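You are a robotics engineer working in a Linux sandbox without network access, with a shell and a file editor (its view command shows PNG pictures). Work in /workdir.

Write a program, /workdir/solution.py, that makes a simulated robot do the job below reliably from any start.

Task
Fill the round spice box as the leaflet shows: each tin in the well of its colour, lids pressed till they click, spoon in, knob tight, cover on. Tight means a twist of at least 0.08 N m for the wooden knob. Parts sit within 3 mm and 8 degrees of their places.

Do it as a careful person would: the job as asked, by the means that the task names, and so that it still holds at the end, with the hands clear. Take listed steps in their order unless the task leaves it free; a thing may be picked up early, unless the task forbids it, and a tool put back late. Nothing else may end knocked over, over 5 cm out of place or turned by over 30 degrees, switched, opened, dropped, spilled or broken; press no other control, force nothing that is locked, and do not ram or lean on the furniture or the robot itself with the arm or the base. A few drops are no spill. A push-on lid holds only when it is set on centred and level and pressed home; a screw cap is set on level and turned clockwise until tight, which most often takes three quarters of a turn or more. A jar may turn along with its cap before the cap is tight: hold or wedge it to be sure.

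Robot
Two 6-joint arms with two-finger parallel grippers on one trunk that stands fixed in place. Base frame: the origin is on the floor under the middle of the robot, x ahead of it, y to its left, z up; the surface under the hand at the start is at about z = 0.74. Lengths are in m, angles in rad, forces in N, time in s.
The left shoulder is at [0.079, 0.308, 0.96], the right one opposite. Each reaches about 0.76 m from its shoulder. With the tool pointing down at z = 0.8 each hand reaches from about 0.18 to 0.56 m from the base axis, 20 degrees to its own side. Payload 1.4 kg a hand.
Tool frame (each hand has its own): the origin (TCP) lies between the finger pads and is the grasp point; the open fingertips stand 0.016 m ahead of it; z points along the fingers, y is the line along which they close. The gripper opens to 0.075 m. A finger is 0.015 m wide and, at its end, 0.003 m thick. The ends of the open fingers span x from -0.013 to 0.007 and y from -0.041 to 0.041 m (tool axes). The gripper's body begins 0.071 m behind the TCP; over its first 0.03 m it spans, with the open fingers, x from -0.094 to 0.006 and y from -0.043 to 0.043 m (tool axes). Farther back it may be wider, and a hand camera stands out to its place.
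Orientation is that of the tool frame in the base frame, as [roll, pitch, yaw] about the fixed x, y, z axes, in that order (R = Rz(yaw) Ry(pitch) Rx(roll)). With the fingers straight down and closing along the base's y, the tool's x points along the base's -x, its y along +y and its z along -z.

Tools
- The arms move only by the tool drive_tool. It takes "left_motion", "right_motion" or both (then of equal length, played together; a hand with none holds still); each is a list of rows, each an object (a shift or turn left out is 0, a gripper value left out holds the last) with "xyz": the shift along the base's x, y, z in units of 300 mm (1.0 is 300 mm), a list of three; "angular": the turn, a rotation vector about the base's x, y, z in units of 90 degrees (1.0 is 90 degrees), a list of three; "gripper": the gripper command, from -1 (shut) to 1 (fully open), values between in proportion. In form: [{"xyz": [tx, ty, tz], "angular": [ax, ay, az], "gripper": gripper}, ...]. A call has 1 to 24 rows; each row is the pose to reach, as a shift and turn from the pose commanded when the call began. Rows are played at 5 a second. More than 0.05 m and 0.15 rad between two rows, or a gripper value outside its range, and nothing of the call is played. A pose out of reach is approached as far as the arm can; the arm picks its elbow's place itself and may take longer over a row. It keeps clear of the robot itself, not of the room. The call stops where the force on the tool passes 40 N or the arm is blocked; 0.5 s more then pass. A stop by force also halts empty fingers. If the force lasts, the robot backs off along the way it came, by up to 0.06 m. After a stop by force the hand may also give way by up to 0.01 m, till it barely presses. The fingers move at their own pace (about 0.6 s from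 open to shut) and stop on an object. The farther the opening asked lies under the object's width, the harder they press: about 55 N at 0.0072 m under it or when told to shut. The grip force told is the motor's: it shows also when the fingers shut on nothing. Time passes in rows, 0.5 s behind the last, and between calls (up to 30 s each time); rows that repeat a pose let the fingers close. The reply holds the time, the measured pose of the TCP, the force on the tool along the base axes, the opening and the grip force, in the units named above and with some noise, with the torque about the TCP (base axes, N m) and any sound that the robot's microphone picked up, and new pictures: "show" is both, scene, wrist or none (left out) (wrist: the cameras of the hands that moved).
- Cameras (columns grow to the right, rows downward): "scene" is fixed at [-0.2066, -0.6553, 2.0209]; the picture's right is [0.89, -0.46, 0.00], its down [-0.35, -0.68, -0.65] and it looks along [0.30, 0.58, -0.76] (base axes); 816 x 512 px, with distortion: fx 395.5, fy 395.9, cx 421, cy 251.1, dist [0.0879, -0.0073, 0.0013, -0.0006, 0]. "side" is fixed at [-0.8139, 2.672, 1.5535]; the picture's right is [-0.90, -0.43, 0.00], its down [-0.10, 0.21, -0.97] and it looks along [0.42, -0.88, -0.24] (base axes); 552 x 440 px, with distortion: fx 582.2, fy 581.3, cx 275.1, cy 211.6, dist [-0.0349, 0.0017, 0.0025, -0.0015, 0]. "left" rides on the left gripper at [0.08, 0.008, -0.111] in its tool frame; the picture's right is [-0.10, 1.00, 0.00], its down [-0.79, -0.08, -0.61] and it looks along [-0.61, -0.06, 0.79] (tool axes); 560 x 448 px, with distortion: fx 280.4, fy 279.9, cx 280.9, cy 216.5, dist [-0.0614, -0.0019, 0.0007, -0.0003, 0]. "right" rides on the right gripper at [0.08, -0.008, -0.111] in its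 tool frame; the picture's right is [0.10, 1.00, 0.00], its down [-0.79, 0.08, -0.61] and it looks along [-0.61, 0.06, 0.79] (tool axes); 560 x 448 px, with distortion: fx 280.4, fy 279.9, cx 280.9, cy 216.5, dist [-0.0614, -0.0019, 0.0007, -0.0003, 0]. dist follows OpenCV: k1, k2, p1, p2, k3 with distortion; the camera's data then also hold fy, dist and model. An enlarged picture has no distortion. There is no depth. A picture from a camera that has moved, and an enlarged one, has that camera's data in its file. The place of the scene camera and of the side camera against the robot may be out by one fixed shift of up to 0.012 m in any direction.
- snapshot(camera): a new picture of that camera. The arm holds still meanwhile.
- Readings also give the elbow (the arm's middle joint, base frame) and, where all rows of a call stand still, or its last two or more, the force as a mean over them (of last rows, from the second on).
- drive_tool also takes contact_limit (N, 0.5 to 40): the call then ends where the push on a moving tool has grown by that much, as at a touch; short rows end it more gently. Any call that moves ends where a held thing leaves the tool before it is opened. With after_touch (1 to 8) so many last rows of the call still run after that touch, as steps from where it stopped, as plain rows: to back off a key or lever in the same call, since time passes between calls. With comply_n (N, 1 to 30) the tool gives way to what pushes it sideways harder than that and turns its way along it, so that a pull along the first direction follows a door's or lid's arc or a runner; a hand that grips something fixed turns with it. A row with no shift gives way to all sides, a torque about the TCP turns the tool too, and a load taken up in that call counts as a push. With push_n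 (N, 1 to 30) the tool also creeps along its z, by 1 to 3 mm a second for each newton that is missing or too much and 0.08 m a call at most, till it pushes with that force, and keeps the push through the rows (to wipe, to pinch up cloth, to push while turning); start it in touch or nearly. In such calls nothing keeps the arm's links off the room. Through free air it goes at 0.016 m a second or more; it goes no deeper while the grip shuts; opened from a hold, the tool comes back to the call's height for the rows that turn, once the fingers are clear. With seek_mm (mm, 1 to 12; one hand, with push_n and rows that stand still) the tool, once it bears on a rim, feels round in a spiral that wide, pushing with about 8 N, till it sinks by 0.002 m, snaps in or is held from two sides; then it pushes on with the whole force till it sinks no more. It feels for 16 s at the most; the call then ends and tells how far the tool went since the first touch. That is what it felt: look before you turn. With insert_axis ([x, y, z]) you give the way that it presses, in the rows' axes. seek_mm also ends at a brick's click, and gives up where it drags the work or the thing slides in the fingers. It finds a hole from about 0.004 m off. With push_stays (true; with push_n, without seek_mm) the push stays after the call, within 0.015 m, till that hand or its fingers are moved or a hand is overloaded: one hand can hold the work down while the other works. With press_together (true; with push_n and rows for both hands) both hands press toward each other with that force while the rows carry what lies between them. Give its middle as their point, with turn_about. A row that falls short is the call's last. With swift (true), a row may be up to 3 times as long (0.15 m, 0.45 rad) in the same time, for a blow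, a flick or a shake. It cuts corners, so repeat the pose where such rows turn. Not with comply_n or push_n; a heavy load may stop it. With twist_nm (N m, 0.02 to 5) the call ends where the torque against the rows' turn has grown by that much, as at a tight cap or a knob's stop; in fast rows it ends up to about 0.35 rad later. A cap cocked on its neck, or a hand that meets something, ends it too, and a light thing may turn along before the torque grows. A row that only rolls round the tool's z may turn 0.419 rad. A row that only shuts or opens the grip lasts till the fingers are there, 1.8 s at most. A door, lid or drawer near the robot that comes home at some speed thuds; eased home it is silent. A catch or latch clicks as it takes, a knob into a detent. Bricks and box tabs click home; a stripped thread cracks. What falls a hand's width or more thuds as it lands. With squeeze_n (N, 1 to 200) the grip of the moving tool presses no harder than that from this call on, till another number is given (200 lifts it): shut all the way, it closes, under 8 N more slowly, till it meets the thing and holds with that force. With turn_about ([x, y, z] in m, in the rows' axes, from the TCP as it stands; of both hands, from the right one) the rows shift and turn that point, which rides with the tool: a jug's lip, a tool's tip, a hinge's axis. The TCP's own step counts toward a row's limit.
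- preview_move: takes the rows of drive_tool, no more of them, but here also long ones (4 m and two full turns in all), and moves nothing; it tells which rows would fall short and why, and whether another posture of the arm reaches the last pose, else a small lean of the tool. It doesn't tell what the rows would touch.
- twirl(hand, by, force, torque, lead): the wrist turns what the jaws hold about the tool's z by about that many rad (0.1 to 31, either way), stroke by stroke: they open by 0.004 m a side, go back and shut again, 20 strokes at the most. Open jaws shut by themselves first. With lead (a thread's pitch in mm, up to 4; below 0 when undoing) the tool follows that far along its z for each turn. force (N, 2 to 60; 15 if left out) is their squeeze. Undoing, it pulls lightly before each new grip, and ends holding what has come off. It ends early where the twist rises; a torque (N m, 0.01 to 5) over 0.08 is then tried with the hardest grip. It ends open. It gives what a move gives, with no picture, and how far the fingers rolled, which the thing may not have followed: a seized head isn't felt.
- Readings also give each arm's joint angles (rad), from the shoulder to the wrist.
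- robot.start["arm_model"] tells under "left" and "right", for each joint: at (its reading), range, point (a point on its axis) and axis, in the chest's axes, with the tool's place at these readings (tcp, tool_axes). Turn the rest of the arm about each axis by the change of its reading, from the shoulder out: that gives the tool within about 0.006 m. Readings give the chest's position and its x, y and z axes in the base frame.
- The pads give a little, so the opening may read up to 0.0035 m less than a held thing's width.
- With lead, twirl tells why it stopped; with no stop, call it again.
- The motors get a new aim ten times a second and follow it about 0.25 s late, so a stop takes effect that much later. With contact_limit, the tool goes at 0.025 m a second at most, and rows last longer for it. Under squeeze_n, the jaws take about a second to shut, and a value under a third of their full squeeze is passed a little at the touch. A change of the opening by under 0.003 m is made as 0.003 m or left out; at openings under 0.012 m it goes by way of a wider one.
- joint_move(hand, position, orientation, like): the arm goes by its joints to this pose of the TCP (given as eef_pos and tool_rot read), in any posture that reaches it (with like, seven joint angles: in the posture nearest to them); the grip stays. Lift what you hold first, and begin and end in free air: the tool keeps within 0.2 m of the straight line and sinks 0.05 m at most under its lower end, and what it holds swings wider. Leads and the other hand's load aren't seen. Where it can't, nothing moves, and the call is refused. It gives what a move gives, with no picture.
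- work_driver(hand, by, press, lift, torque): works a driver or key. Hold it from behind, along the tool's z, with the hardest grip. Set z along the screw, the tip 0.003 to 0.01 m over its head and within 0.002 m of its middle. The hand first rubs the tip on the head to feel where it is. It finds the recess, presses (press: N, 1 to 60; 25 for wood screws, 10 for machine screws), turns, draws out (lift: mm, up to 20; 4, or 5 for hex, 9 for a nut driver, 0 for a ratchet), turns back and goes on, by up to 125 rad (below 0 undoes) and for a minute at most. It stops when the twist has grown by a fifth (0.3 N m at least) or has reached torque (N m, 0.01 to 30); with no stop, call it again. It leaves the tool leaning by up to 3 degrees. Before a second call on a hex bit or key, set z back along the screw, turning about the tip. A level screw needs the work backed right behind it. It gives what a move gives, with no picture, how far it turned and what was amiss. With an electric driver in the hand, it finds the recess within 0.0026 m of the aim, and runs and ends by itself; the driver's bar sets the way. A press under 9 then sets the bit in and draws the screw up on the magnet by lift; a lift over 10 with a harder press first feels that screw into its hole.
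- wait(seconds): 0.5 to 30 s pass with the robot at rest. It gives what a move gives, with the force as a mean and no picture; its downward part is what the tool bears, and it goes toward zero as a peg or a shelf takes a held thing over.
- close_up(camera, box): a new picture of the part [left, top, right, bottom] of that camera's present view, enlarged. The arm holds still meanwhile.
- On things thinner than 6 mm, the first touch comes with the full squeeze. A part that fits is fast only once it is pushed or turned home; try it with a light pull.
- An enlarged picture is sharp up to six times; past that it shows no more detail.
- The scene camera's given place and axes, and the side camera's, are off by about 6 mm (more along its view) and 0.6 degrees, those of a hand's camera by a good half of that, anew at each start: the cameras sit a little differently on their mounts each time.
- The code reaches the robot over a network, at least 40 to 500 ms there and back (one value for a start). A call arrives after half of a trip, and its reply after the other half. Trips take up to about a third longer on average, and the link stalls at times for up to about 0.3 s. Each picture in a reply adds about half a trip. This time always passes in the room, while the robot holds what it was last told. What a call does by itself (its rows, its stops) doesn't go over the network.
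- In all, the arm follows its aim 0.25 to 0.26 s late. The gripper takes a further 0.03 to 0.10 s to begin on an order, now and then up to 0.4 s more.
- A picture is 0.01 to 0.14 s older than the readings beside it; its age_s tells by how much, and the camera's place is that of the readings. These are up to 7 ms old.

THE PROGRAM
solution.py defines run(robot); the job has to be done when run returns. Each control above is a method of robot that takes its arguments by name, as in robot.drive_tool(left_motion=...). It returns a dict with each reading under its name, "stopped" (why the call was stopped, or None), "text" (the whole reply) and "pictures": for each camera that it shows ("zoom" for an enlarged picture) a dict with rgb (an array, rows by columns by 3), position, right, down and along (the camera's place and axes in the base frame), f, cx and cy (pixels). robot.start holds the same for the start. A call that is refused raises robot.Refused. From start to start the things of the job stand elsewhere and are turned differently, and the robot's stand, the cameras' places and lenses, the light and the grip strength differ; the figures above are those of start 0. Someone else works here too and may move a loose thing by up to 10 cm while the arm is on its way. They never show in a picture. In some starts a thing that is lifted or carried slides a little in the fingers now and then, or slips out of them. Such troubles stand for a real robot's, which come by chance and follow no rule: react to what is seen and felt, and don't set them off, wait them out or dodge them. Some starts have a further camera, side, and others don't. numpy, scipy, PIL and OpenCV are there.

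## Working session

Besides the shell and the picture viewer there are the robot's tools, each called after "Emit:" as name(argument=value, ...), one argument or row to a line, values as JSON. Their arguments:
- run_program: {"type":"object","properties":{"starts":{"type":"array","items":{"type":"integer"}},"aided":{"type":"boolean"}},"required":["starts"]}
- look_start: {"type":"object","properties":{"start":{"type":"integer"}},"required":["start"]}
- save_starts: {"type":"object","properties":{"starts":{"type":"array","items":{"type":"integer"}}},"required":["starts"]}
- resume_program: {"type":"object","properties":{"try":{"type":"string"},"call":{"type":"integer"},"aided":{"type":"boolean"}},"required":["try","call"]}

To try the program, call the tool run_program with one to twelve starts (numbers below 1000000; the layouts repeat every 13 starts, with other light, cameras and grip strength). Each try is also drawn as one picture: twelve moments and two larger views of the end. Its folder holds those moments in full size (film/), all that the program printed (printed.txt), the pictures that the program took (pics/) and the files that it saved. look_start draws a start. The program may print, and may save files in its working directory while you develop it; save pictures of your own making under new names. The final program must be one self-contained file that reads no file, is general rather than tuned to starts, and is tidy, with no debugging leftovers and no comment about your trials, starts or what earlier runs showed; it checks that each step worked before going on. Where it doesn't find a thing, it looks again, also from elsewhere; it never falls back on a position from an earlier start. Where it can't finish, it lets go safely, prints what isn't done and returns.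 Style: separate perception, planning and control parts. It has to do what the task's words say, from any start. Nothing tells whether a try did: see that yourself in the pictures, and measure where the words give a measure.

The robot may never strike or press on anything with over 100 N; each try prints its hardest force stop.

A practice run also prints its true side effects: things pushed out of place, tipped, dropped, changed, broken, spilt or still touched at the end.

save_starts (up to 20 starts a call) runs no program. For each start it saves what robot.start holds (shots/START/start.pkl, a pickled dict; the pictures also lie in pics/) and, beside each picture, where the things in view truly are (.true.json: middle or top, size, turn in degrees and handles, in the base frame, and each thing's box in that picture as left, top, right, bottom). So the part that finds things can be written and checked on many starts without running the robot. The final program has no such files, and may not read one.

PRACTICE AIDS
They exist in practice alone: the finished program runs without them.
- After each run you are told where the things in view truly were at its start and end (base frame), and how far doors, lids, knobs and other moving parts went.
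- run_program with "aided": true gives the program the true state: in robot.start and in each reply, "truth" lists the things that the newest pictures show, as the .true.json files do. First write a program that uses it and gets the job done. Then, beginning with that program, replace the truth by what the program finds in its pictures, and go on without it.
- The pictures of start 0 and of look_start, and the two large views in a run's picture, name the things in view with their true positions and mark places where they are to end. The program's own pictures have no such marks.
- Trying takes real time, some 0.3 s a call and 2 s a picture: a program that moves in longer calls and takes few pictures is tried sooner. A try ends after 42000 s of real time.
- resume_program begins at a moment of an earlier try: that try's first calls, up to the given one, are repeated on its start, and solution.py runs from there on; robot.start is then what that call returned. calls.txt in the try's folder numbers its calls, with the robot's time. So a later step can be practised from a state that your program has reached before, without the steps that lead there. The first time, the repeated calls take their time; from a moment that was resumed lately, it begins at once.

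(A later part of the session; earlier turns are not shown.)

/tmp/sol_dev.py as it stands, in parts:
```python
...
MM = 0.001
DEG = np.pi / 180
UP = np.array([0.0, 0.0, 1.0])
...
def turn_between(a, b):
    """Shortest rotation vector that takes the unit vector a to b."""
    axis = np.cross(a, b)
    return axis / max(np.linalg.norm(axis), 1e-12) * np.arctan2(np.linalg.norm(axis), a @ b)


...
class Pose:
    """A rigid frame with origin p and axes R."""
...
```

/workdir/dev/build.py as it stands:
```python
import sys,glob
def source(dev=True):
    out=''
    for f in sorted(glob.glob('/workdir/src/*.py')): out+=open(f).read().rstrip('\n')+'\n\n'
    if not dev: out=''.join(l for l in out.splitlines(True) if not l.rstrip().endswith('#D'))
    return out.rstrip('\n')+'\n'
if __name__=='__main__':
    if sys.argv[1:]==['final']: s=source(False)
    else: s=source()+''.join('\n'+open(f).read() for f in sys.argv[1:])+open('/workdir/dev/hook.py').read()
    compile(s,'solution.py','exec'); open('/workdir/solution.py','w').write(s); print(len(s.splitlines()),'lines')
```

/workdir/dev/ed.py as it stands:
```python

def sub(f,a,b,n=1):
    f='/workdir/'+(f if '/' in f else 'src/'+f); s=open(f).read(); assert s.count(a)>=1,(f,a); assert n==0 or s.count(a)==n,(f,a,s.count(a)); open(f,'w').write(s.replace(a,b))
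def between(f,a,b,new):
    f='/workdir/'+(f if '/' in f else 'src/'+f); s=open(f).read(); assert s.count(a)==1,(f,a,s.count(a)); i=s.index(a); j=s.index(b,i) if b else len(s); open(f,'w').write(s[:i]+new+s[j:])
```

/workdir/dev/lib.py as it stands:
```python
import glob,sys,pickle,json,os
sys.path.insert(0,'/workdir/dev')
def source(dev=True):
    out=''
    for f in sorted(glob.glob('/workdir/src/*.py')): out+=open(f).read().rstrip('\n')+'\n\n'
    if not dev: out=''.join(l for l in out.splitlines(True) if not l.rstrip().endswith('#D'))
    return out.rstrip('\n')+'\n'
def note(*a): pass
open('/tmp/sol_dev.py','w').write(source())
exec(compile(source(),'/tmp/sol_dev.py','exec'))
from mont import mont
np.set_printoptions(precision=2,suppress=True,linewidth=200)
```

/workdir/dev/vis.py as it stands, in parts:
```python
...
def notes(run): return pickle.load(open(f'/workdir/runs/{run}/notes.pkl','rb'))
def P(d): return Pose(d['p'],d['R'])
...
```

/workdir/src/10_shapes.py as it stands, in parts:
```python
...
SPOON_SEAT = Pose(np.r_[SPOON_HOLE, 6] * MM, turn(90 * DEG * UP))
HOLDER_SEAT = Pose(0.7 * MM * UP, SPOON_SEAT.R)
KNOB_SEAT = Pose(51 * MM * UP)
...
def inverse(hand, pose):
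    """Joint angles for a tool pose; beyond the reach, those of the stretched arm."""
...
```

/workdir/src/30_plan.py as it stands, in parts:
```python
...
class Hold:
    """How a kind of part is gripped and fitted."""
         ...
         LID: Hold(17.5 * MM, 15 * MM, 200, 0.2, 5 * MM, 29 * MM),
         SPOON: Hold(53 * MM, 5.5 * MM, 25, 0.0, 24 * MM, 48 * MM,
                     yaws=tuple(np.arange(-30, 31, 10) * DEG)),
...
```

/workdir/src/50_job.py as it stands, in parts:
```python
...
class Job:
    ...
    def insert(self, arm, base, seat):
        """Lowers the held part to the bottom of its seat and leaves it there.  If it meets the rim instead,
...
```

Emit:
run_program(
  starts=[204,191,202],
)

```text
start 204: the program ran to its end; ended at 708 s after 392 calls; force stops 0; side effects: none; picture: runs/045_start204/film.png
truly, at the start (base frame, m): round spice box middle [0.482, 0.093, 0.755], turned -93.0 degrees; turmeric tin middle [0.508, 0.467, 0.765], turned -90.0 degrees; chili tin middle [0.654, 0.575, 0.761], turned -132.0 degrees; salt tin middle [0.58, 0.414, 0.765], turned -113.0 degrees; mint tin middle [0.421, 0.471, 0.765], turned -8.0 degrees; cumin tin middle [0.736, 0.34, 0.761], turned -4.0 degrees; mustard tin middle [0.508, 0.385, 0.765], turned -90.0 degrees; coriander tin middle [0.6, 0.284, 0.765], turned 27.0 degrees; spice spoon middle [0.489, -0.33, 0.777], turned -90.0 degrees; glazed box cover middle [0.483, -0.156, 0.779], turned 170.0 degrees; clear lid middle [0.393, 0.315, 0.755], turned -18.0 degrees; clear lid middle [0.509, 0.295, 0.755], turned 116.0 degrees; clear lid middle [0.504, 0.58, 0.751], turned 12.0 degrees; clear lid middle [0.352, 0.385, 0.755], turned -90.0 degrees; clear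 lid middle [0.33, 0.224, 0.751], turned -76.0 degrees; clear lid middle [0.305, -0.233, 0.759], turned 23.0 degrees
truly, at the end (base frame, m): round spice box middle [0.48, 0.092, 0.755], turned -93.0 degrees; turmeric tin middle [0.508, 0.467, 0.765], turned -90.0 degrees; chili tin middle [0.654, 0.575, 0.761], turned -132.0 degrees; salt tin middle [0.58, 0.414, 0.765], turned -113.0 degrees; mint tin middle [0.421, 0.471, 0.765], turned -8.0 degrees; cumin tin middle [0.736, 0.34, 0.761], turned -4.0 degrees; mustard tin middle [0.508, 0.385, 0.765], turned -90.0 degrees; coriander tin middle [0.6, 0.284, 0.765], turned 27.0 degrees; spice spoon middle [0.489, -0.33, 0.777], turned -94.0 degrees; glazed box cover middle [0.483, -0.156, 0.779], turned 170.0 degrees; clear lid middle [0.393, 0.315, 0.755], turned -18.0 degrees; clear lid middle [0.509, 0.295, 0.755], turned 116.0 degrees; clear lid middle [0.504, 0.58, 0.751], turned 12.0 degrees; clear lid middle [0.352, 0.385, 0.755], turned -90.0 degrees; clear lid middle [0.33, 0.224, 0.751], turned -76.0 degrees; clear lid middle [0.305, -0.233, 0.759], turned 24.0 degrees
calls 392 real s 1029 cpu 100

start 191: the program ran to its end; ended at 684 s after 400 calls; force stops 0; side effects: none; picture: runs/045_start191/film.png
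truly, at the start (base frame, m): round spice box middle [0.482, 0.093, 0.755], turned -93.0 degrees; turmeric tin middle [0.508, 0.467, 0.765], turned -90.0 degrees; chili tin middle [0.654, 0.575, 0.761], turned -132.0 degrees; salt tin middle [0.58, 0.414, 0.765], turned -113.0 degrees; mint tin middle [0.421, 0.471, 0.765], turned -8.0 degrees; cumin tin middle [0.736, 0.34, 0.761], turned -4.0 degrees; mustard tin middle [0.508, 0.385, 0.765], turned -90.0 degrees; coriander tin middle [0.6, 0.284, 0.765], turned 27.0 degrees; spice spoon middle [0.489, -0.33, 0.777], turned -90.0 degrees; glazed box cover middle [0.483, -0.156, 0.779], turned 170.0 degrees; clear lid middle [0.393, 0.315, 0.755], turned -18.0 degrees; clear lid middle [0.509, 0.295, 0.755], turned 116.0 degrees; clear lid middle [0.504, 0.58, 0.751], turned 12.0 degrees; clear lid middle [0.352, 0.385, 0.755], turned -90.0 degrees; clear lid middle [0.33, 0.224, 0.751], turned -76.0 degrees; clear lid middle [0.305, -0.233, 0.759], turned 24.0 degrees
truly, at the end (base frame, m): round spice box middle [0.478, 0.092, 0.755], turned -92.0 degrees; turmeric tin middle [0.508, 0.467, 0.765], turned -90.0 degrees; chili tin middle [0.654, 0.575, 0.761], turned -132.0 degrees; salt tin middle [0.58, 0.414, 0.765], turned -113.0 degrees; mint tin middle [0.421, 0.471, 0.765], turned -8.0 degrees; cumin tin middle [0.736, 0.34, 0.761], turned -4.0 degrees; mustard tin middle [0.508, 0.385, 0.765], turned -90.0 degrees; coriander tin middle [0.6, 0.284, 0.765], turned 27.0 degrees; spice spoon middle [0.489, -0.33, 0.777], turned -94.0 degrees; glazed box cover middle [0.483, -0.156, 0.779], turned 170.0 degrees; clear lid middle [0.393, 0.315, 0.755], turned -18.0 degrees; clear lid middle [0.509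, 0.295, 0.755], turned 116.0 degrees; clear lid middle [0.504, 0.58, 0.751], turned 12.0 degrees; clear lid middle [0.352, 0.385, 0.755], turned -90.0 degrees; clear lid middle [0.33, 0.224, 0.751], turned -76.0 degrees; clear lid middle [0.305, -0.233, 0.759], turned 24.0 degrees
calls 400 real s 1047 cpu 95

start 202: the program ran to its end; ended at 623 s after 378 calls; force stops 0; side effects: none; picture: runs/045_start202/film.png
truly, at the start (base frame, m): round spice box middle [0.519, 0.055, 0.755], turned -81.0 degrees; turmeric tin middle [0.508, 0.417, 0.765], turned -90.0 degrees; chili tin middle [0.486, 0.51, 0.761], turned 102.0 degrees; salt tin middle [0.435, 0.429, 0.765], turned -132.0 degrees; mint tin middle [0.337, 0.118, 0.761], turned -152.0 degrees; cumin tin middle [0.594, 0.319, 0.765], turned -161.0 degrees; mustard tin middle [0.508, 0.335, 0.765], turned -90.0 degrees; coriander tin middle [0.731, 0.327, 0.761], turned 152.0 degrees; spice spoon middle [0.479, -0.368, 0.777], turned -89.0 degrees; glazed box cover middle [0.517, -0.232, 0.779], turned -89.0 degrees; clear lid middle [0.371, 0.529, 0.751], turned -24.0 degrees; clear lid middle [0.43, 0.253, 0.755], turned -90.0 degrees; clear lid middle [0.352, 0.417, 0.755], turned -90.0 degrees; clear lid middle [0.506, 0.232, 0.755], turned -81.0 degrees; clear lid middle [0.358, 0.289, 0.755], turned -176.0 degrees; clear lid middle [0.288, -0.023, 0.751], turned -37.0 degrees
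truly, at the end (base frame, m): round spice box middle [0.519, 0.053, 0.755], turned -80.0 degrees; turmeric tin middle [0.508, 0.417, 0.765], turned -90.0 degrees; chili tin middle [0.486, 0.51, 0.761], turned 102.0 degrees; salt tin middle [0.435, 0.429, 0.765], turned -132.0 degrees; mint tin middle [0.337, 0.118, 0.761], turned -152.0 degrees; cumin tin middle [0.594, 0.319, 0.765], turned -161.0 degrees; mustard tin middle [0.508, 0.335, 0.765], turned -90.0 degrees; coriander tin middle [0.731, 0.327, 0.761], turned 152.0 degrees; spice spoon middle [0.48, -0.368, 0.777], turned -91.0 degrees; glazed box cover middle [0.517, -0.232, 0.779], turned -89.0 degrees; clear lid middle [0.371, 0.529, 0.751], turned -24.0 degrees; clear lid middle [0.43, 0.253, 0.755], turned -90.0 degrees; clear lid middle [0.352, 0.417, 0.755], turned -90.0 degrees; clear lid middle [0.506, 0.232, 0.755], turned -81.0 degrees; clear lid middle [0.358, 0.289, 0.755], turned -176.0 degrees; clear lid middle [0.299, -0.454, 0.751], turned -19.0 degrees
calls 378 real s 907 cpu 93
```

```bash
cd /workdir && cat > dev/cases.py <<'E'
import sys; sys.path.insert(0,'/workdir/dev')
from vis import *
for run in sorted(os.listdir('/workdir/runs')):
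    if run[:3] not in sys.argv[1:]: continue
    print('\n'+run,end=''); ih0=None
    for n in notes(run):
        if n[1]=='gripped': w=n[3]; ih0=P(n[4]).inverse()@P(n[5])
        if n[1]=='held': ih=Pose(*n[2]['tool']).inverse()@P(n[4]); tilt=180-Pose(*n[2]['tool']).lean/DEG
        if n[1]=='case': print('\n e%+.1f sq%d %s w%.1f'%(n[3],n[4],'box' if n[5] else 'hold',w/MM),end='')
        if n[1]=='dipped': print(' | t%.0f sw%.0f'%(tilt,turn_between(ih0.axis,ih.axis)[1]/DEG),end='')
        if n[1]=='slid' and n[2]<10: print(' half(%.1f,%.1f)'%(np.hypot(*n[3][:2]),n[3][2]),end='')
        if n[1]=='slid' and n[2]>10: print(' in(%.1f,%.1f)'%(np.hypot(*n[3][:2]),n[3][2]),end='')
        if n[1]=='rim': print(' RIM%.1f'%n[2],end='')
        if n[1]=='trouble': print(' T:',n[2],end='')
E
python dev/cases.py 045
```

```text
045_start191
 e+0.0 sq200 box w3.2 | t21 sw-1 half(1.4,-2.3) in(0.7,1.2)
 e+0.0 sq25 hold w3.5 | t23 sw-2 half(1.1,-1.3) in(0.4,2.8)
 e+4.0 sq200 box w3.2 | t20 sw-2 half(1.8,7.2) RIM-4.7 | t20 sw-3 half(0.8,-3.1) in(0.7,1.9)
 e+4.0 sq200 hold w3.2 | t22 sw-2 half(1.7,5.7) in(1.3,19.6) RIM-6.4 | t20 sw-2 half(0.9,-0.6) in(2.3,5.1)
 e+4.0 sq25 box w3.5 | t20 sw-3 half(1.2,7.7) RIM-4.7 | t19 sw-3 half(0.8,-2.1) in(0.5,2.3)
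 e+4.0 sq25 hold w3.5 | t22 sw-2 half(2.3,4.3) in(2.0,18.5) RIM-6.6 | t21 sw-2 half(2.3,0.5) in(2.2,5.7)
 e-4.0 sq200 box w3.2 | t21 sw-3 half(1.4,-2.3) in(1.6,4.8)
 e-4.0 sq200 hold w3.2 | t22 sw-2 half(0.5,11.9) RIM-0.3 | t22 sw-2 half(1.7,-1.4) in(1.4,6.0)
 e-4.0 sq25 box w3.5 | t20 sw-3 half(1.9,-3.1) in(1.4,4.0)
 e-4.0 sq25 hold w3.5 | t24 sw-1 half(0.8,12.1) RIM0.3 | t23 sw-1 half(3.2,0.7) in(1.5,6.3)
 e+2.5 sq200 box w3.2 | t21 sw-2 half(1.4,-0.7) in(1.1,1.4)
 e+2.5 sq25 hold w3.5 | t23 sw-2 half(0.2,-2.0) in(0.6,0.6)
045_start202
 e+0.0 sq200 box w3.2 | t15 sw-1 half(0.8,0.6) in(1.1,1.9)
 e+0.0 sq25 hold w3.5 | t16 sw-2 half(1.2,-0.3) in(0.9,1.9)
 e+4.0 sq200 box w3.2 | t14 sw-2 half(0.8,8.4) RIM-4.0 | t14 sw-2 half(1.1,0.7) in(1.5,1.9)
 e+4.0 sq200 hold w3.2 | t17 sw-0 half(2.0,4.7) in(1.6,17.5) RIM-7.1 | t16 sw-1 half(1.5,-0.8) in(0.8,4.0)
 e+4.0 sq25 box w3.5 | t16 sw1 half(1.4,7.7) RIM-3.7 | t16 sw0 half(0.8,-1.2) in(0.8,1.6)
 e+4.0 sq25 hold w3.5 | t15 sw-2 half(1.2,-0.5) in(0.9,0.1)
 e-4.0 sq200 box w3.2 | t14 sw-2 half(1.9,-1.0) in(1.5,4.0)
 e-4.0 sq200 hold w3.2 | t17 sw-0 half(1.5,0.2) in(1.4,5.6)
 e-4.0 sq25 box w3.5 | t14 sw-3 half(1.9,-1.9) in(2.0,4.8)
 e-4.0 sq25 hold w3.5 | t16 sw1 half(1.3,11.1) RIM0.3 | t17 sw1 half(1.5,1.8) in(1.1,6.2)
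 e+2.5 sq200 box w3.2 | t15 sw-2 half(0.8,2.7) in(0.5,-0.5)
 e+2.5 sq25 hold w3.5 | t17 sw0 half(0.7,1.5) in(0.2,2.4)
045_start204
 e+0.0 sq200 box w3.2 | t22 sw-1 half(0.7,-2.3) in(0.1,0.7)
 e+0.0 sq25 hold w3.6 | t23 sw-1 half(0.9,0.7) in(1.6,3.7)
 e+4.0 sq200 box w3.2 | t20 sw-3 half(1.6,7.6) RIM-4.6 | t19 sw-3 half(0.4,-1.5) in(0.5,2.3)
 e+4.0 sq200 hold w3.2 | t20 sw-4 half(0.0,-0.5) in(0.9,0.4)
 e+4.0 sq25 box w3.6 | t20 sw-3 half(0.9,7.5) RIM-4.9 | t20 sw-3 half(0.9,1.3) in(0.8,1.8)
 e+4.0 sq25 hold w3.4 | t22 sw-2 half(0.1,-1.4) in(0.3,0.9)
 e-4.0 sq200 box w3.2 | t19 sw-3 half(1.1,-2.1) in(0.4,3.9)
 e-4.0 sq200 hold w3.2 | t23 sw-0 half(0.8,1.1) in(1.0,6.8)
 e-4.0 sq25 box w3.4 | t20 sw-3 half(1.4,1.6) in(1.2,3.6)
 e-4.0 sq25 hold w3.4 | t24 sw-1 half(1.5,-1.1) in(0.8,5.1)
 e+2.5 sq200 box w3.2 | t22 sw-2 half(0.9,8.3) RIM-3.9 | t21 sw-2 half(0.7,-1.2) in(0.7,2.0)
 e+2.5 sq25 hold w3.4 | t23 sw-1 half(1.0,-1.5) in(1.7,1.2)
```

```bash
cd /workdir && python - <<'E'
import sys; sys.path.insert(0,'/workdir/dev')
from ed import *
sub('10_shapes.py','HOLDER_SEAT = Pose(0.7 * MM * UP','HOLDER_SEAT = Pose(1.2 * MM * UP')
sub('30_plan.py','SPOON: Hold(53 * MM, 5.5 * MM, 25,','SPOON: Hold(53 * MM, 5.5 * MM, 200,')
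E
python dev/build.py
```

```text
2350 lines
```

Emit:
run_program(
  starts=[204,211,212,213,214,215,216,217],
)

```text
start 204: the program ran to its end; ended at 1243 s after 603 calls; force stops 0; side effects: none; picture: runs/046_start204/film.png
truly, at the start (base frame, m): round spice box middle [0.482, 0.093, 0.755], turned -93.0 degrees; turmeric tin middle [0.508, 0.467, 0.765], turned -90.0 degrees; chili tin middle [0.654, 0.575, 0.761], turned -132.0 degrees; salt tin middle [0.58, 0.414, 0.765], turned -113.0 degrees; mint tin middle [0.421, 0.471, 0.765], turned -8.0 degrees; cumin tin middle [0.736, 0.34, 0.761], turned -4.0 degrees; mustard tin middle [0.508, 0.385, 0.765], turned -90.0 degrees; coriander tin middle [0.6, 0.284, 0.765], turned 27.0 degrees; spice spoon middle [0.489, -0.33, 0.777], turned -90.0 degrees; glazed box cover middle [0.483, -0.156, 0.779], turned 170.0 degrees; clear lid middle [0.393, 0.315, 0.755], turned -18.0 degrees; clear lid middle [0.509, 0.295, 0.755], turned 116.0 degrees; clear lid middle [0.504, 0.58, 0.751], turned 12.0 degrees; clear lid middle [0.352, 0.385, 0.755], turned -90.0 degrees; clear lid middle [0.33, 0.224, 0.751], turned -76.0 degrees; clear lid middle [0.305, -0.233, 0.759], turned 23.0 degrees
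truly, at the end (base frame, m): round spice box middle [0.482, 0.093, 0.755], turned -93.0 degrees; turmeric tin middle [0.482, 0.092, 0.767], turned -180.0 degrees; chili tin middle [0.478, 0.034, 0.767], turned 88.0 degrees; salt tin middle [0.53, 0.06, 0.767], turned -174.0 degrees; mint tin middle [0.534, 0.119, 0.767], turned -50.0 degrees; cumin tin middle [0.485, 0.15, 0.767], turned -45.0 degrees; mustard tin middle [0.433, 0.124, 0.767], turned -102.0 degrees; coriander tin middle [0.43, 0.066, 0.767], turned -4.0 degrees; glazed box cover middle [0.482, 0.093, 0.793], turned 65.0 degrees; clear lid middle [0.485, 0.15, 0.794], turned -40.0 degrees; clear lid middle [0.53, 0.06, 0.794], turned 95.0 degrees; clear lid middle [0.43, 0.066, 0.794], turned -48.0 degrees; clear lid middle [0.478, 0.034, 0.794], turned -144.0 degrees; clear lid middle [0.534, 0.119, 0.794], turned -87.0 degrees; clear lid middle [0.433, 0.124, 0.794], turned 72.0 degrees; clear lid middle [0.482, 0.092, 0.794], turned 99.0 degrees
Trouble: the turmeric is not where it was.
Trouble: the cover could not be lined up.
The spice box is filled and covered.
calls 603 real s 2089 cpu 166

start 211: the program ran to its end; ended at 1223 s after 586 calls; force stops 0; side effects: none; picture: runs/046_start211/film.png
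truly, at the start (base frame, m): round spice box middle [0.448, -0.088, 0.755], turned -97.0 degrees; turmeric tin middle [0.458, 0.267, 0.765], turned -90.0 degrees; chili tin middle [0.649, 0.243, 0.761], turned 134.0 degrees; salt tin middle [0.522, 0.27, 0.765], turned -177.0 degrees; mint tin middle [0.382, 0.377, 0.761], turned 137.0 degrees; cumin tin middle [0.536, 0.185, 0.765], turned -90.0 degrees; mustard tin middle [0.458, 0.185, 0.765], turned -90.0 degrees; coriander tin middle [0.554, 0.109, 0.765], turned 9.0 degrees; spice spoon middle [0.443, -0.528, 0.777], turned -89.0 degrees; glazed box cover middle [0.481, -0.393, 0.779], turned -89.0 degrees; clear lid middle [0.382, 0.226, 0.755], turned -86.0 degrees; clear lid middle [0.229, 0.284, 0.751], turned -87.0 degrees; clear lid middle [0.511, 0.408, 0.751], turned -138.0 degrees; clear lid middle [0.258, -0.086, 0.751], turned -25.0 degrees; clear lid middle [0.257, 0.015, 0.751], turned -176.0 degrees; clear lid middle [0.259, -0.323, 0.759], turned -33.0 degrees
truly, at the end (base frame, m): round spice box middle [0.451, -0.089, 0.755], turned -98.0 degrees; turmeric tin middle [0.451, -0.089, 0.767], turned -139.0 degrees; chili tin middle [0.443, -0.146, 0.767], turned 96.0 degrees; salt tin middle [0.497, -0.125, 0.767], turned 115.0 degrees; mint tin middle [0.505, -0.067, 0.767], turned 110.0 degrees; cumin tin middle [0.459, -0.031, 0.767], turned -137.0 degrees; mustard tin middle [0.405, -0.053, 0.767], turned -88.0 degrees; coriander tin middle [0.398, -0.111, 0.767], turned -7.0 degrees; spice spoon middle [0.377, -0.078, 0.775], turned -96.0 degrees; glazed box cover middle [0.451, -0.089, 0.793], turned -151.0 degrees; clear lid middle [0.459, -0.031, 0.794], turned -115.0 degrees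; clear lid middle [0.443, -0.146, 0.794], turned -170.0 degrees; clear lid middle [0.398, -0.111, 0.794], turned 164.0 degrees; clear lid middle [0.451, -0.089, 0.794], turned -64.0 degrees; clear lid middle [0.505, -0.067, 0.794], turned 145.0 degrees; clear lid middle [0.497, -0.125, 0.794], turned -49.0 degrees
The spice box is filled and covered.
calls 586 real s 1902 cpu 155

start 212: the program ran to its end; ended at 1054 s after 539 calls; force stops 0; side effects: none; picture: runs/046_start212/film.png
truly, at the start (base frame, m): round spice box middle [0.435, 0.022, 0.755], turned -87.0 degrees; turmeric tin middle [0.455, 0.409, 0.765], turned -87.0 degrees; chili tin middle [0.447, 0.248, 0.765], turned 167.0 degrees; salt tin middle [0.373, 0.335, 0.765], turned -103.0 degrees; mint tin middle [0.551, 0.265, 0.765], turned -96.0 degrees; cumin tin middle [0.537, 0.331, 0.765], turned -87.0 degrees; mustard tin middle [0.459, 0.327, 0.765], turned -87.0 degrees; coriander tin middle [0.407, 0.56, 0.761], turned 117.0 degrees; spice spoon middle [0.432, -0.364, 0.777], turned -91.0 degrees; glazed box cover middle [0.474, -0.229, 0.779], turned -91.0 degrees; clear lid middle [0.63, 0.46, 0.751], turned 1.0 degrees; clear lid middle [0.271, -0.015, 0.751], turned 24.0 degrees; clear lid middle [0.543, 0.4, 0.755], turned -73.0 degrees; clear lid middle [0.232, 0.323, 0.753], turned 29.0 degrees; clear lid middle [0.281, 0.094, 0.751], turned 75.0 degrees; clear lid middle [0.265, -0.16, 0.759], turned 179.0 degrees
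truly, at the end (base frame, m): round spice box middle [0.435, 0.022, 0.755], turned -87.0 degrees; turmeric tin middle [0.435, 0.023, 0.767], turned -138.0 degrees; chili tin middle [0.438, -0.035, 0.767], turned 67.0 degrees; salt tin middle [0.487, -0.003, 0.767], turned -154.0 degrees; mint tin middle [0.484, 0.054, 0.767], turned -96.0 degrees; cumin tin middle [0.431, 0.08, 0.767], turned -148.0 degrees; mustard tin middle [0.383, 0.049, 0.767], turned -87.0 degrees; coriander tin middle [0.386, -0.01, 0.767], turned -63.0 degrees; spice spoon middle [0.361, 0.018, 0.775], turned -87.0 degrees; glazed box cover middle [0.435, 0.023, 0.793], turned -174.0 degrees; clear lid middle [0.383, 0.049, 0.794], turned -47.0 degrees; clear lid middle [0.435, 0.023, 0.794], turned 3.0 degrees; clear lid middle [0.438, -0.035, 0.794], turned -124.0 degrees; clear lid middle [0.431, 0.08, 0.794], turned -69.0 degrees; clear lid middle [0.484, 0.054, 0.794], turned 104.0 degrees; clear lid middle [0.487, -0.003, 0.794], turned 137.0 degrees
Trouble: the lid is not where it was.
The spice box is filled and covered.
calls 539 real s 1653 cpu 125

start 213: the program ran to its end; ended at 978 s after 529 calls; force stops 0; side effects: none; picture: runs/046_start213/film.png
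truly, at the start (base frame, m): round spice box middle [0.465, 0.038, 0.755], turned -113.0 degrees; turmeric tin middle [0.455, 0.4, 0.765], turned -88.0 degrees; chili tin middle [0.377, 0.397, 0.765], turned -88.0 degrees; salt tin middle [0.498, 0.509, 0.761], turned 126.0 degrees; mint tin middle [0.386, 0.225, 0.765], turned -2.0 degrees; cumin tin middle [0.537, 0.321, 0.765], turned -88.0 degrees; mustard tin middle [0.459, 0.318, 0.765], turned -88.0 degrees; coriander tin middle [0.235, 0.182, 0.761], turned -67.0 degrees; spice spoon middle [0.429, -0.36, 0.777], turned -86.0 degrees; glazed box cover middle [0.46, -0.223, 0.779], turned -86.0 degrees; clear lid middle [0.588, 0.474, 0.753], turned 11.0 degrees; clear lid middle [0.412, 0.566, 0.751], turned -142.0 degrees; clear lid middle [0.3, 0.529, 0.751], turned 143.0 degrees; clear lid middle [0.303, 0.311, 0.755], turned -88.0 degrees; clear lid middle [0.473, 0.237, 0.755], turned -34.0 degrees; clear lid middle [0.261, 0.053, 0.751], turned -148.0 degrees
truly, at the end (base frame, m): round spice box middle [0.465, 0.038, 0.755], turned -113.0 degrees; turmeric tin middle [0.465, 0.037, 0.767], turned -131.0 degrees; chili tin middle [0.442, -0.016, 0.767], turned -80.0 degrees; salt tin middle [0.501, -0.009, 0.767], turned 24.0 degrees; mint tin middle [0.522, 0.046, 0.767], turned -27.0 degrees; cumin tin middle [0.487, 0.092, 0.767], turned -169.0 degrees; mustard tin middle [0.429, 0.084, 0.767], turned -111.0 degrees; coriander tin middle [0.407, 0.031, 0.767], turned -78.0 degrees; spice spoon middle [0.396, 0.067, 0.775], turned -113.0 degrees; glazed box cover middle [0.464, 0.037, 0.793], turned -165.0 degrees; clear lid middle [0.487, 0.092, 0.794], turned -31.0 degrees; clear lid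 middle [0.429, 0.084, 0.794], turned 145.0 degrees; clear lid middle [0.442, -0.016, 0.794], turned 52.0 degrees; clear lid middle [0.501, -0.009, 0.794], turned -51.0 degrees; clear lid middle [0.465, 0.037, 0.794], turned -58.0 degrees; clear lid middle [0.522, 0.046, 0.794], turned -107.0 degrees
Trouble: the lid is not where it was.
The spice box is filled and covered.
calls 529 real s 1597 cpu 130

start 214: the program ran to its end; ended at 1014 s after 526 calls; force stops 0; side effects: none; picture: runs/046_start214/film.png
truly, at the start (base frame, m): round spice box middle [0.449, -0.032, 0.755], turned -87.0 degrees; turmeric tin middle [0.458, 0.317, 0.765], turned -90.0 degrees; chili tin middle [0.224, 0.165, 0.761], turned -82.0 degrees; salt tin middle [0.555, 0.271, 0.765], turned -140.0 degrees; mint tin middle [0.252, -0.099, 0.761], turned -31.0 degrees; cumin tin middle [0.558, 0.475, 0.761], turned -137.0 degrees; mustard tin middle [0.458, 0.235, 0.765], turned -90.0 degrees; coriander tin middle [0.536, 0.153, 0.765], turned -90.0 degrees; spice spoon middle [0.424, -0.494, 0.777], turned -87.0 degrees; glazed box cover middle [0.456, -0.357, 0.779], turned -87.0 degrees; clear lid middle [0.38, 0.235, 0.755], turned -90.0 degrees; clear lid middle [0.345, 0.156, 0.755], turned -169.0 degrees; clear lid middle [0.411, 0.388, 0.753], turned 110.0 degrees; clear lid middle [0.302, 0.235, 0.755], turned -90.0 degrees; clear lid middle [0.294, 0.048, 0.751], turned 45.0 degrees; clear lid middle [0.289, -0.412, 0.759], turned 0.0 degrees
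truly, at the end (base frame, m): round spice box middle [0.45, -0.031, 0.755], turned -88.0 degrees; turmeric tin middle [0.45, -0.031, 0.767], turned -132.0 degrees; chili tin middle [0.451, -0.089, 0.767], turned -64.0 degrees; salt tin middle [0.501, -0.058, 0.767], turned 169.0 degrees; mint tin middle [0.499, 0.0, 0.767], turned -70.0 degrees; cumin tin middle [0.448, 0.028, 0.767], turned 146.0 degrees; mustard tin middle [0.398, -0.003, 0.767], turned -78.0 degrees; coriander tin middle [0.401, -0.061, 0.767], turned -118.0 degrees; spice spoon middle [0.375, -0.034, 0.775], turned -88.0 degrees; glazed box cover middle [0.449, -0.031, 0.793], turned -152.0 degrees; clear lid middle [0.448, 0.028, 0.794], turned -116.0 degrees; clear lid middle [0.501, -0.058, 0.794], turned 162.0 degrees; clear lid middle [0.401, -0.061, 0.794], turned 41.0 degrees; clear lid middle [0.451, -0.089, 0.794], turned -130.0 degrees; clear lid middle [0.45, -0.031, 0.794], turned 25.0 degrees; clear lid middle [0.398, -0.003, 0.794], turned 71.0 degrees
The spice box is filled and covered.
calls 526 real s 1604 cpu 131

start 215: the program ran to its end; ended at 1027 s after 556 calls; force stops 0; side effects: none; picture: runs/046_start215/film.png
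truly, at the start (base frame, m): round spice box middle [0.519, 0.055, 0.755], turned -81.0 degrees; turmeric tin middle [0.508, 0.417, 0.765], turned -90.0 degrees; chili tin middle [0.486, 0.51, 0.761], turned 102.0 degrees; salt tin middle [0.435, 0.429, 0.765], turned -132.0 degrees; mint tin middle [0.337, 0.118, 0.761], turned -152.0 degrees; cumin tin middle [0.594, 0.319, 0.765], turned -161.0 degrees; mustard tin middle [0.508, 0.335, 0.765], turned -90.0 degrees; coriander tin middle [0.731, 0.327, 0.761], turned 152.0 degrees; spice spoon middle [0.479, -0.368, 0.777], turned -89.0 degrees; glazed box cover middle [0.517, -0.232, 0.779], turned -89.0 degrees; clear lid middle [0.371, 0.529, 0.751], turned -24.0 degrees; clear lid middle [0.43, 0.253, 0.755], turned -90.0 degrees; clear lid middle [0.352, 0.417, 0.755], turned -90.0 degrees; clear lid middle [0.506, 0.232, 0.755], turned -81.0 degrees; clear lid middle [0.358, 0.289, 0.755], turned -176.0 degrees; clear lid middle [0.288, -0.023, 0.751], turned -37.0 degrees
truly, at the end (base frame, m): round spice box middle [0.519, 0.055, 0.755], turned -81.0 degrees; turmeric tin middle [0.519, 0.055, 0.767], turned -129.0 degrees; chili tin middle [0.528, -0.002, 0.767], turned -18.0 degrees; salt tin middle [0.573, 0.035, 0.767], turned 166.0 degrees; mint tin middle [0.565, 0.092, 0.767], turned -133.0 degrees; cumin tin middle [0.509, 0.113, 0.767], turned 158.0 degrees; mustard tin middle [0.466, 0.075, 0.767], turned -103.0 degrees; coriander tin middle [0.474, 0.019, 0.767], turned 11.0 degrees; glazed box cover middle [0.52, 0.056, 0.793], turned -84.0 degrees; clear lid middle [0.466, 0.075, 0.794], turned -97.0 degrees; clear lid middle [0.565, 0.092, 0.794], turned -100.0 degrees; clear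 lid middle [0.528, -0.002, 0.794], turned -140.0 degrees; clear lid middle [0.519, 0.055, 0.794], turned -102.0 degrees; clear lid middle [0.509, 0.113, 0.794], turned 164.0 degrees; clear lid middle [0.573, 0.035, 0.794], turned -9.0 degrees; clear lid middle [0.474, 0.019, 0.794], turned 61.0 degrees
Trouble: the turmeric is not where it was.
The spice box is filled and covered.
calls 556 real s 1638 cpu 133

start 216: the program ran to its end; ended at 1039 s after 576 calls; force stops 0; side effects: none; picture: runs/046_start216/film.png
truly, at the start (base frame, m): round spice box middle [0.499, 0.009, 0.755], turned -88.0 degrees; turmeric tin middle [0.508, 0.417, 0.765], turned -90.0 degrees; chili tin middle [0.43, 0.417, 0.765], turned -90.0 degrees; salt tin middle [0.625, 0.526, 0.761], turned -13.0 degrees; mint tin middle [0.342, -0.044, 0.761], turned 168.0 degrees; cumin tin middle [0.585, 0.393, 0.765], turned -15.0 degrees; mustard tin middle [0.508, 0.335, 0.765], turned -90.0 degrees; coriander tin middle [0.548, 0.532, 0.761], turned -172.0 degrees; spice spoon middle [0.49, -0.374, 0.777], turned -91.0 degrees; glazed box cover middle [0.532, -0.239, 0.779], turned -91.0 degrees; clear lid middle [0.78, 0.316, 0.751], turned 0.0 degrees; clear lid middle [0.698, 0.299, 0.751], turned 46.0 degrees; clear lid middle [0.359, 0.488, 0.753], turned 155.0 degrees; clear lid middle [0.319, 0.078, 0.751], turned -36.0 degrees; clear lid middle [0.415, 0.26, 0.755], turned -62.0 degrees; clear lid middle [0.489, -0.505, 0.751], turned -118.0 degrees
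truly, at the end (base frame, m): round spice box middle [0.499, 0.009, 0.755], turned -88.0 degrees; turmeric tin middle [0.498, 0.009, 0.767], turned -148.0 degrees; chili tin middle [0.5, -0.048, 0.767], turned 152.0 degrees; salt tin middle [0.55, -0.018, 0.767], turned -82.0 degrees; mint tin middle [0.548, 0.04, 0.767], turned -151.0 degrees; cumin tin middle [0.497, 0.067, 0.767], turned -83.0 degrees; mustard tin middle [0.448, 0.036, 0.767], turned -98.0 degrees; coriander tin middle [0.449, -0.021, 0.767], turned 128.0 degrees; spice spoon middle [0.424, 0.007, 0.775], turned -88.0 degrees; glazed box cover middle [0.5, 0.01, 0.793], turned -177.0 degrees; clear lid middle [0.5, -0.048, 0.794], turned -40.0 degrees; clear lid middle [0.497, 0.067, 0.794], turned 18.0 degrees; clear lid middle [0.448, 0.036, 0.794], turned 77.0 degrees; clear lid middle [0.498, 0.009, 0.794], turned -37.0 degrees; clear lid middle [0.548, 0.04, 0.794], turned -78.0 degrees; clear lid middle [0.449, -0.021, 0.794], turned -67.0 degrees
The spice box is filled and covered.
calls 576 real s 1675 cpu 128

start 217: the program ran to its end; ended at 1023 s after 546 calls; force stops 0; side effects: none; picture: runs/046_start217/film.png
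truly, at the start (base frame, m): round spice box middle [0.482, 0.093, 0.755], turned -93.0 degrees; turmeric tin middle [0.508, 0.467, 0.765], turned -90.0 degrees; chili tin middle [0.654, 0.575, 0.761], turned -132.0 degrees; salt tin middle [0.58, 0.414, 0.765], turned -113.0 degrees; mint tin middle [0.421, 0.471, 0.765], turned -8.0 degrees; cumin tin middle [0.736, 0.34, 0.761], turned -4.0 degrees; mustard tin middle [0.508, 0.385, 0.765], turned -90.0 degrees; coriander tin middle [0.6, 0.284, 0.765], turned 27.0 degrees; spice spoon middle [0.489, -0.33, 0.777], turned -90.0 degrees; glazed box cover middle [0.483, -0.156, 0.779], turned 170.0 degrees; clear lid middle [0.393, 0.315, 0.755], turned -18.0 degrees; clear lid middle [0.509, 0.295, 0.755], turned 116.0 degrees; clear lid middle [0.504, 0.58, 0.751], turned 12.0 degrees; clear lid middle [0.352, 0.385, 0.755], turned -90.0 degrees; clear lid middle [0.33, 0.224, 0.751], turned -76.0 degrees; clear lid middle [0.305, -0.233, 0.759], turned 24.0 degrees
truly, at the end (base frame, m): round spice box middle [0.483, 0.093, 0.755], turned -92.0 degrees; turmeric tin middle [0.484, 0.093, 0.767], turned -131.0 degrees; chili tin middle [0.481, 0.035, 0.767], turned 99.0 degrees; salt tin middle [0.532, 0.061, 0.767], turned -175.0 degrees; mint tin middle [0.535, 0.119, 0.767], turned -51.0 degrees; cumin tin middle [0.485, 0.151, 0.767], turned -44.0 degrees; mustard tin middle [0.434, 0.124, 0.767], turned -100.0 degrees; coriander tin middle [0.432, 0.066, 0.767], turned -2.0 degrees; spice spoon middle [0.408, 0.096, 0.775], turned -94.0 degrees; glazed box cover middle [0.484, 0.093, 0.793], turned 70.0 degrees; clear lid middle [0.485, 0.151, 0.794], turned -40.0 degrees; clear lid middle [0.532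, 0.061, 0.794], turned 93.0 degrees; clear lid middle [0.432, 0.066, 0.794], turned -48.0 degrees; clear lid middle [0.481, 0.035, 0.794], turned -141.0 degrees; clear lid middle [0.535, 0.119, 0.794], turned -85.0 degrees; clear lid middle [0.434, 0.124, 0.794], turned 75.0 degrees
The spice box is filled and covered.
calls 546 real s 1707 cpu 126
```

```bash
cd /workdir && ls && python dev/log.py 046_start204 500 9999 held,base,correct,trouble 2>&1 | tail -40
```

```text
dev
pics
runs
shots
solution.py
src
start0
v
555 base box m 0.60 n 1632 d [0.6 0.  0.5] lean [ 0.6 -0.2]
557 held cover m 0.67 n 286 d [-0.   0.  -0.1] lean [0.3 0.4]
557 base box m 0.59 n 1641 d [ 0.1 -0.1  0. ] lean [ 0.6 -0.1]
559 held cover m 0.68 n 288 d [ 0.1 -0.   0.1] lean [0.3 0.1]
559 base box m 0.60 n 1634 d [ 0.9 -0.1  0. ] lean [ 0.6 -0.4]
561 held cover m 0.68 n 294 d [-0.   0.1  0. ] lean [0.2 0.1]
561 base box m 0.60 n 1632 d [-2.1  1.7  0.1] lean [ 0.6 -0.3]
563 held cover m 0.68 n 289 d [-0. -0.  0.] lean [0.1 0.1]
563 base box m 0.60 n 1631 d [-0.3  0.2  0.1] lean [ 0.5 -0.3]
565 held cover m 0.68 n 292 d [-0.  0. -0.] lean [ 0.3 -0.2]
565 base box m 0.60 n 1629 d [-0.3  0.3 -0.2] lean [ 0.6 -0.3]
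565 correct right [-2.4  1.4  0.   0.4 -0.2  0. ]
567 held cover m 0.67 n 285 d [-0.  0. -0.] lean [0.2 0.6]
567 base box m 0.60 n 1634 d [-0.4 -0.6 -0.4] lean [ 0.5 -0.2]
569 held cover m 0.65 n 293 d [0. 0. 0.] lean [0.2 0.5]
569 base box m 0.60 n 1635 d [ 0.  -0.   0.3] lean [ 0.5 -0.3]
571 held cover m 0.66 n 292 d [-0.  0.  0.] lean [0.3 0.5]
571 base box m 0.60 n 1635 d [ 0.  0. -0.] lean [ 0.5 -0.3]
573 held cover m 0.66 n 292 d [-0.  0. -0.] lean [0.3 0.5]
573 base box m 0.60 n 1634 d [ 0.1  0.1 -0.1] lean [ 0.5 -0.3]
575 held cover m 0.67 n 293 d [-0.   0.1 -0. ] lean [0.3 0.5]
575 base box m 0.60 n 1635 d [-0.1  0.  -0. ] lean [ 0.5 -0.3]
577 held cover m 0.66 n 293 d [0. 0. 0.] lean [0.3 0.5]
577 base box m 0.60 n 1638 d [0.  0.  0.1] lean [ 0.5 -0.3]
577 trouble the cover could not be lined up
582 held cover m 0.77 n 342 d [0.1 0.2 0.1] lean [0.4 0.3]
582 base box m 0.58 n 1329 d [ 0.6  0.3 -0.1] lean [ 0.7 -0.2]
584 held cover m 0.69 n 297 d [ 0.   0.  -0.1] lean [0.1 0.4]
584 base box m 0.60 n 1637 d [-1.2 -0.8 -1.2] lean [ 0.4 -0.1]
584 correct right [ 1.7  1.7  0.   0.5 -0.7 -0. ]
586 held cover m 0.70 n 300 d [-0.  0. -0.] lean [0.3 0.3]
586 base box m 0.61 n 1629 d [ 0.9 -0.9  0.5] lean [ 0.4 -0.1]
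586 correct right [ 0.9  0.8  0.   0.3 -0.6 -0. ]
588 held cover m 0.70 n 302 d [-0. -0.  0.] lean [0.4 0.2]
588 base box m 0.61 n 1624 d [ 0.4  0.2 -0. ] lean [ 0.5 -0.1]
588 correct right [ 0.8  0.7  0.   0.2 -0.6 -0. ]
590 held cover m 0.68 n 305 d [-0.  -0.  -0.1] lean [0.5 0.1]
590 base box m 0.61 n 1623 d [-0.3  0.3  0. ] lean [ 0.5 -0.2]
590 correct right [ 0.6  0.5  0.   0.2 -0.6 -0. ]
599 base box m 0.59 n 1339 d [ 0.3 -0.1  0.5] lean [ 0.5 -0.3]
```

```bash
cd /workdir && python dev/build.py final && wc -l solution.py && grep -n "note(\|#D\|checkpoint\|pickle\|open(\|imwrite\|truth" solution.py | head; python -m py_compile solution.py && echo ok
```

```text
2271 lines
2271 solution.py
1570:    def open(self, width):
1721:            arm.open(OPEN)
1943:        arm.open(hold.width + REACHING)
ok
```

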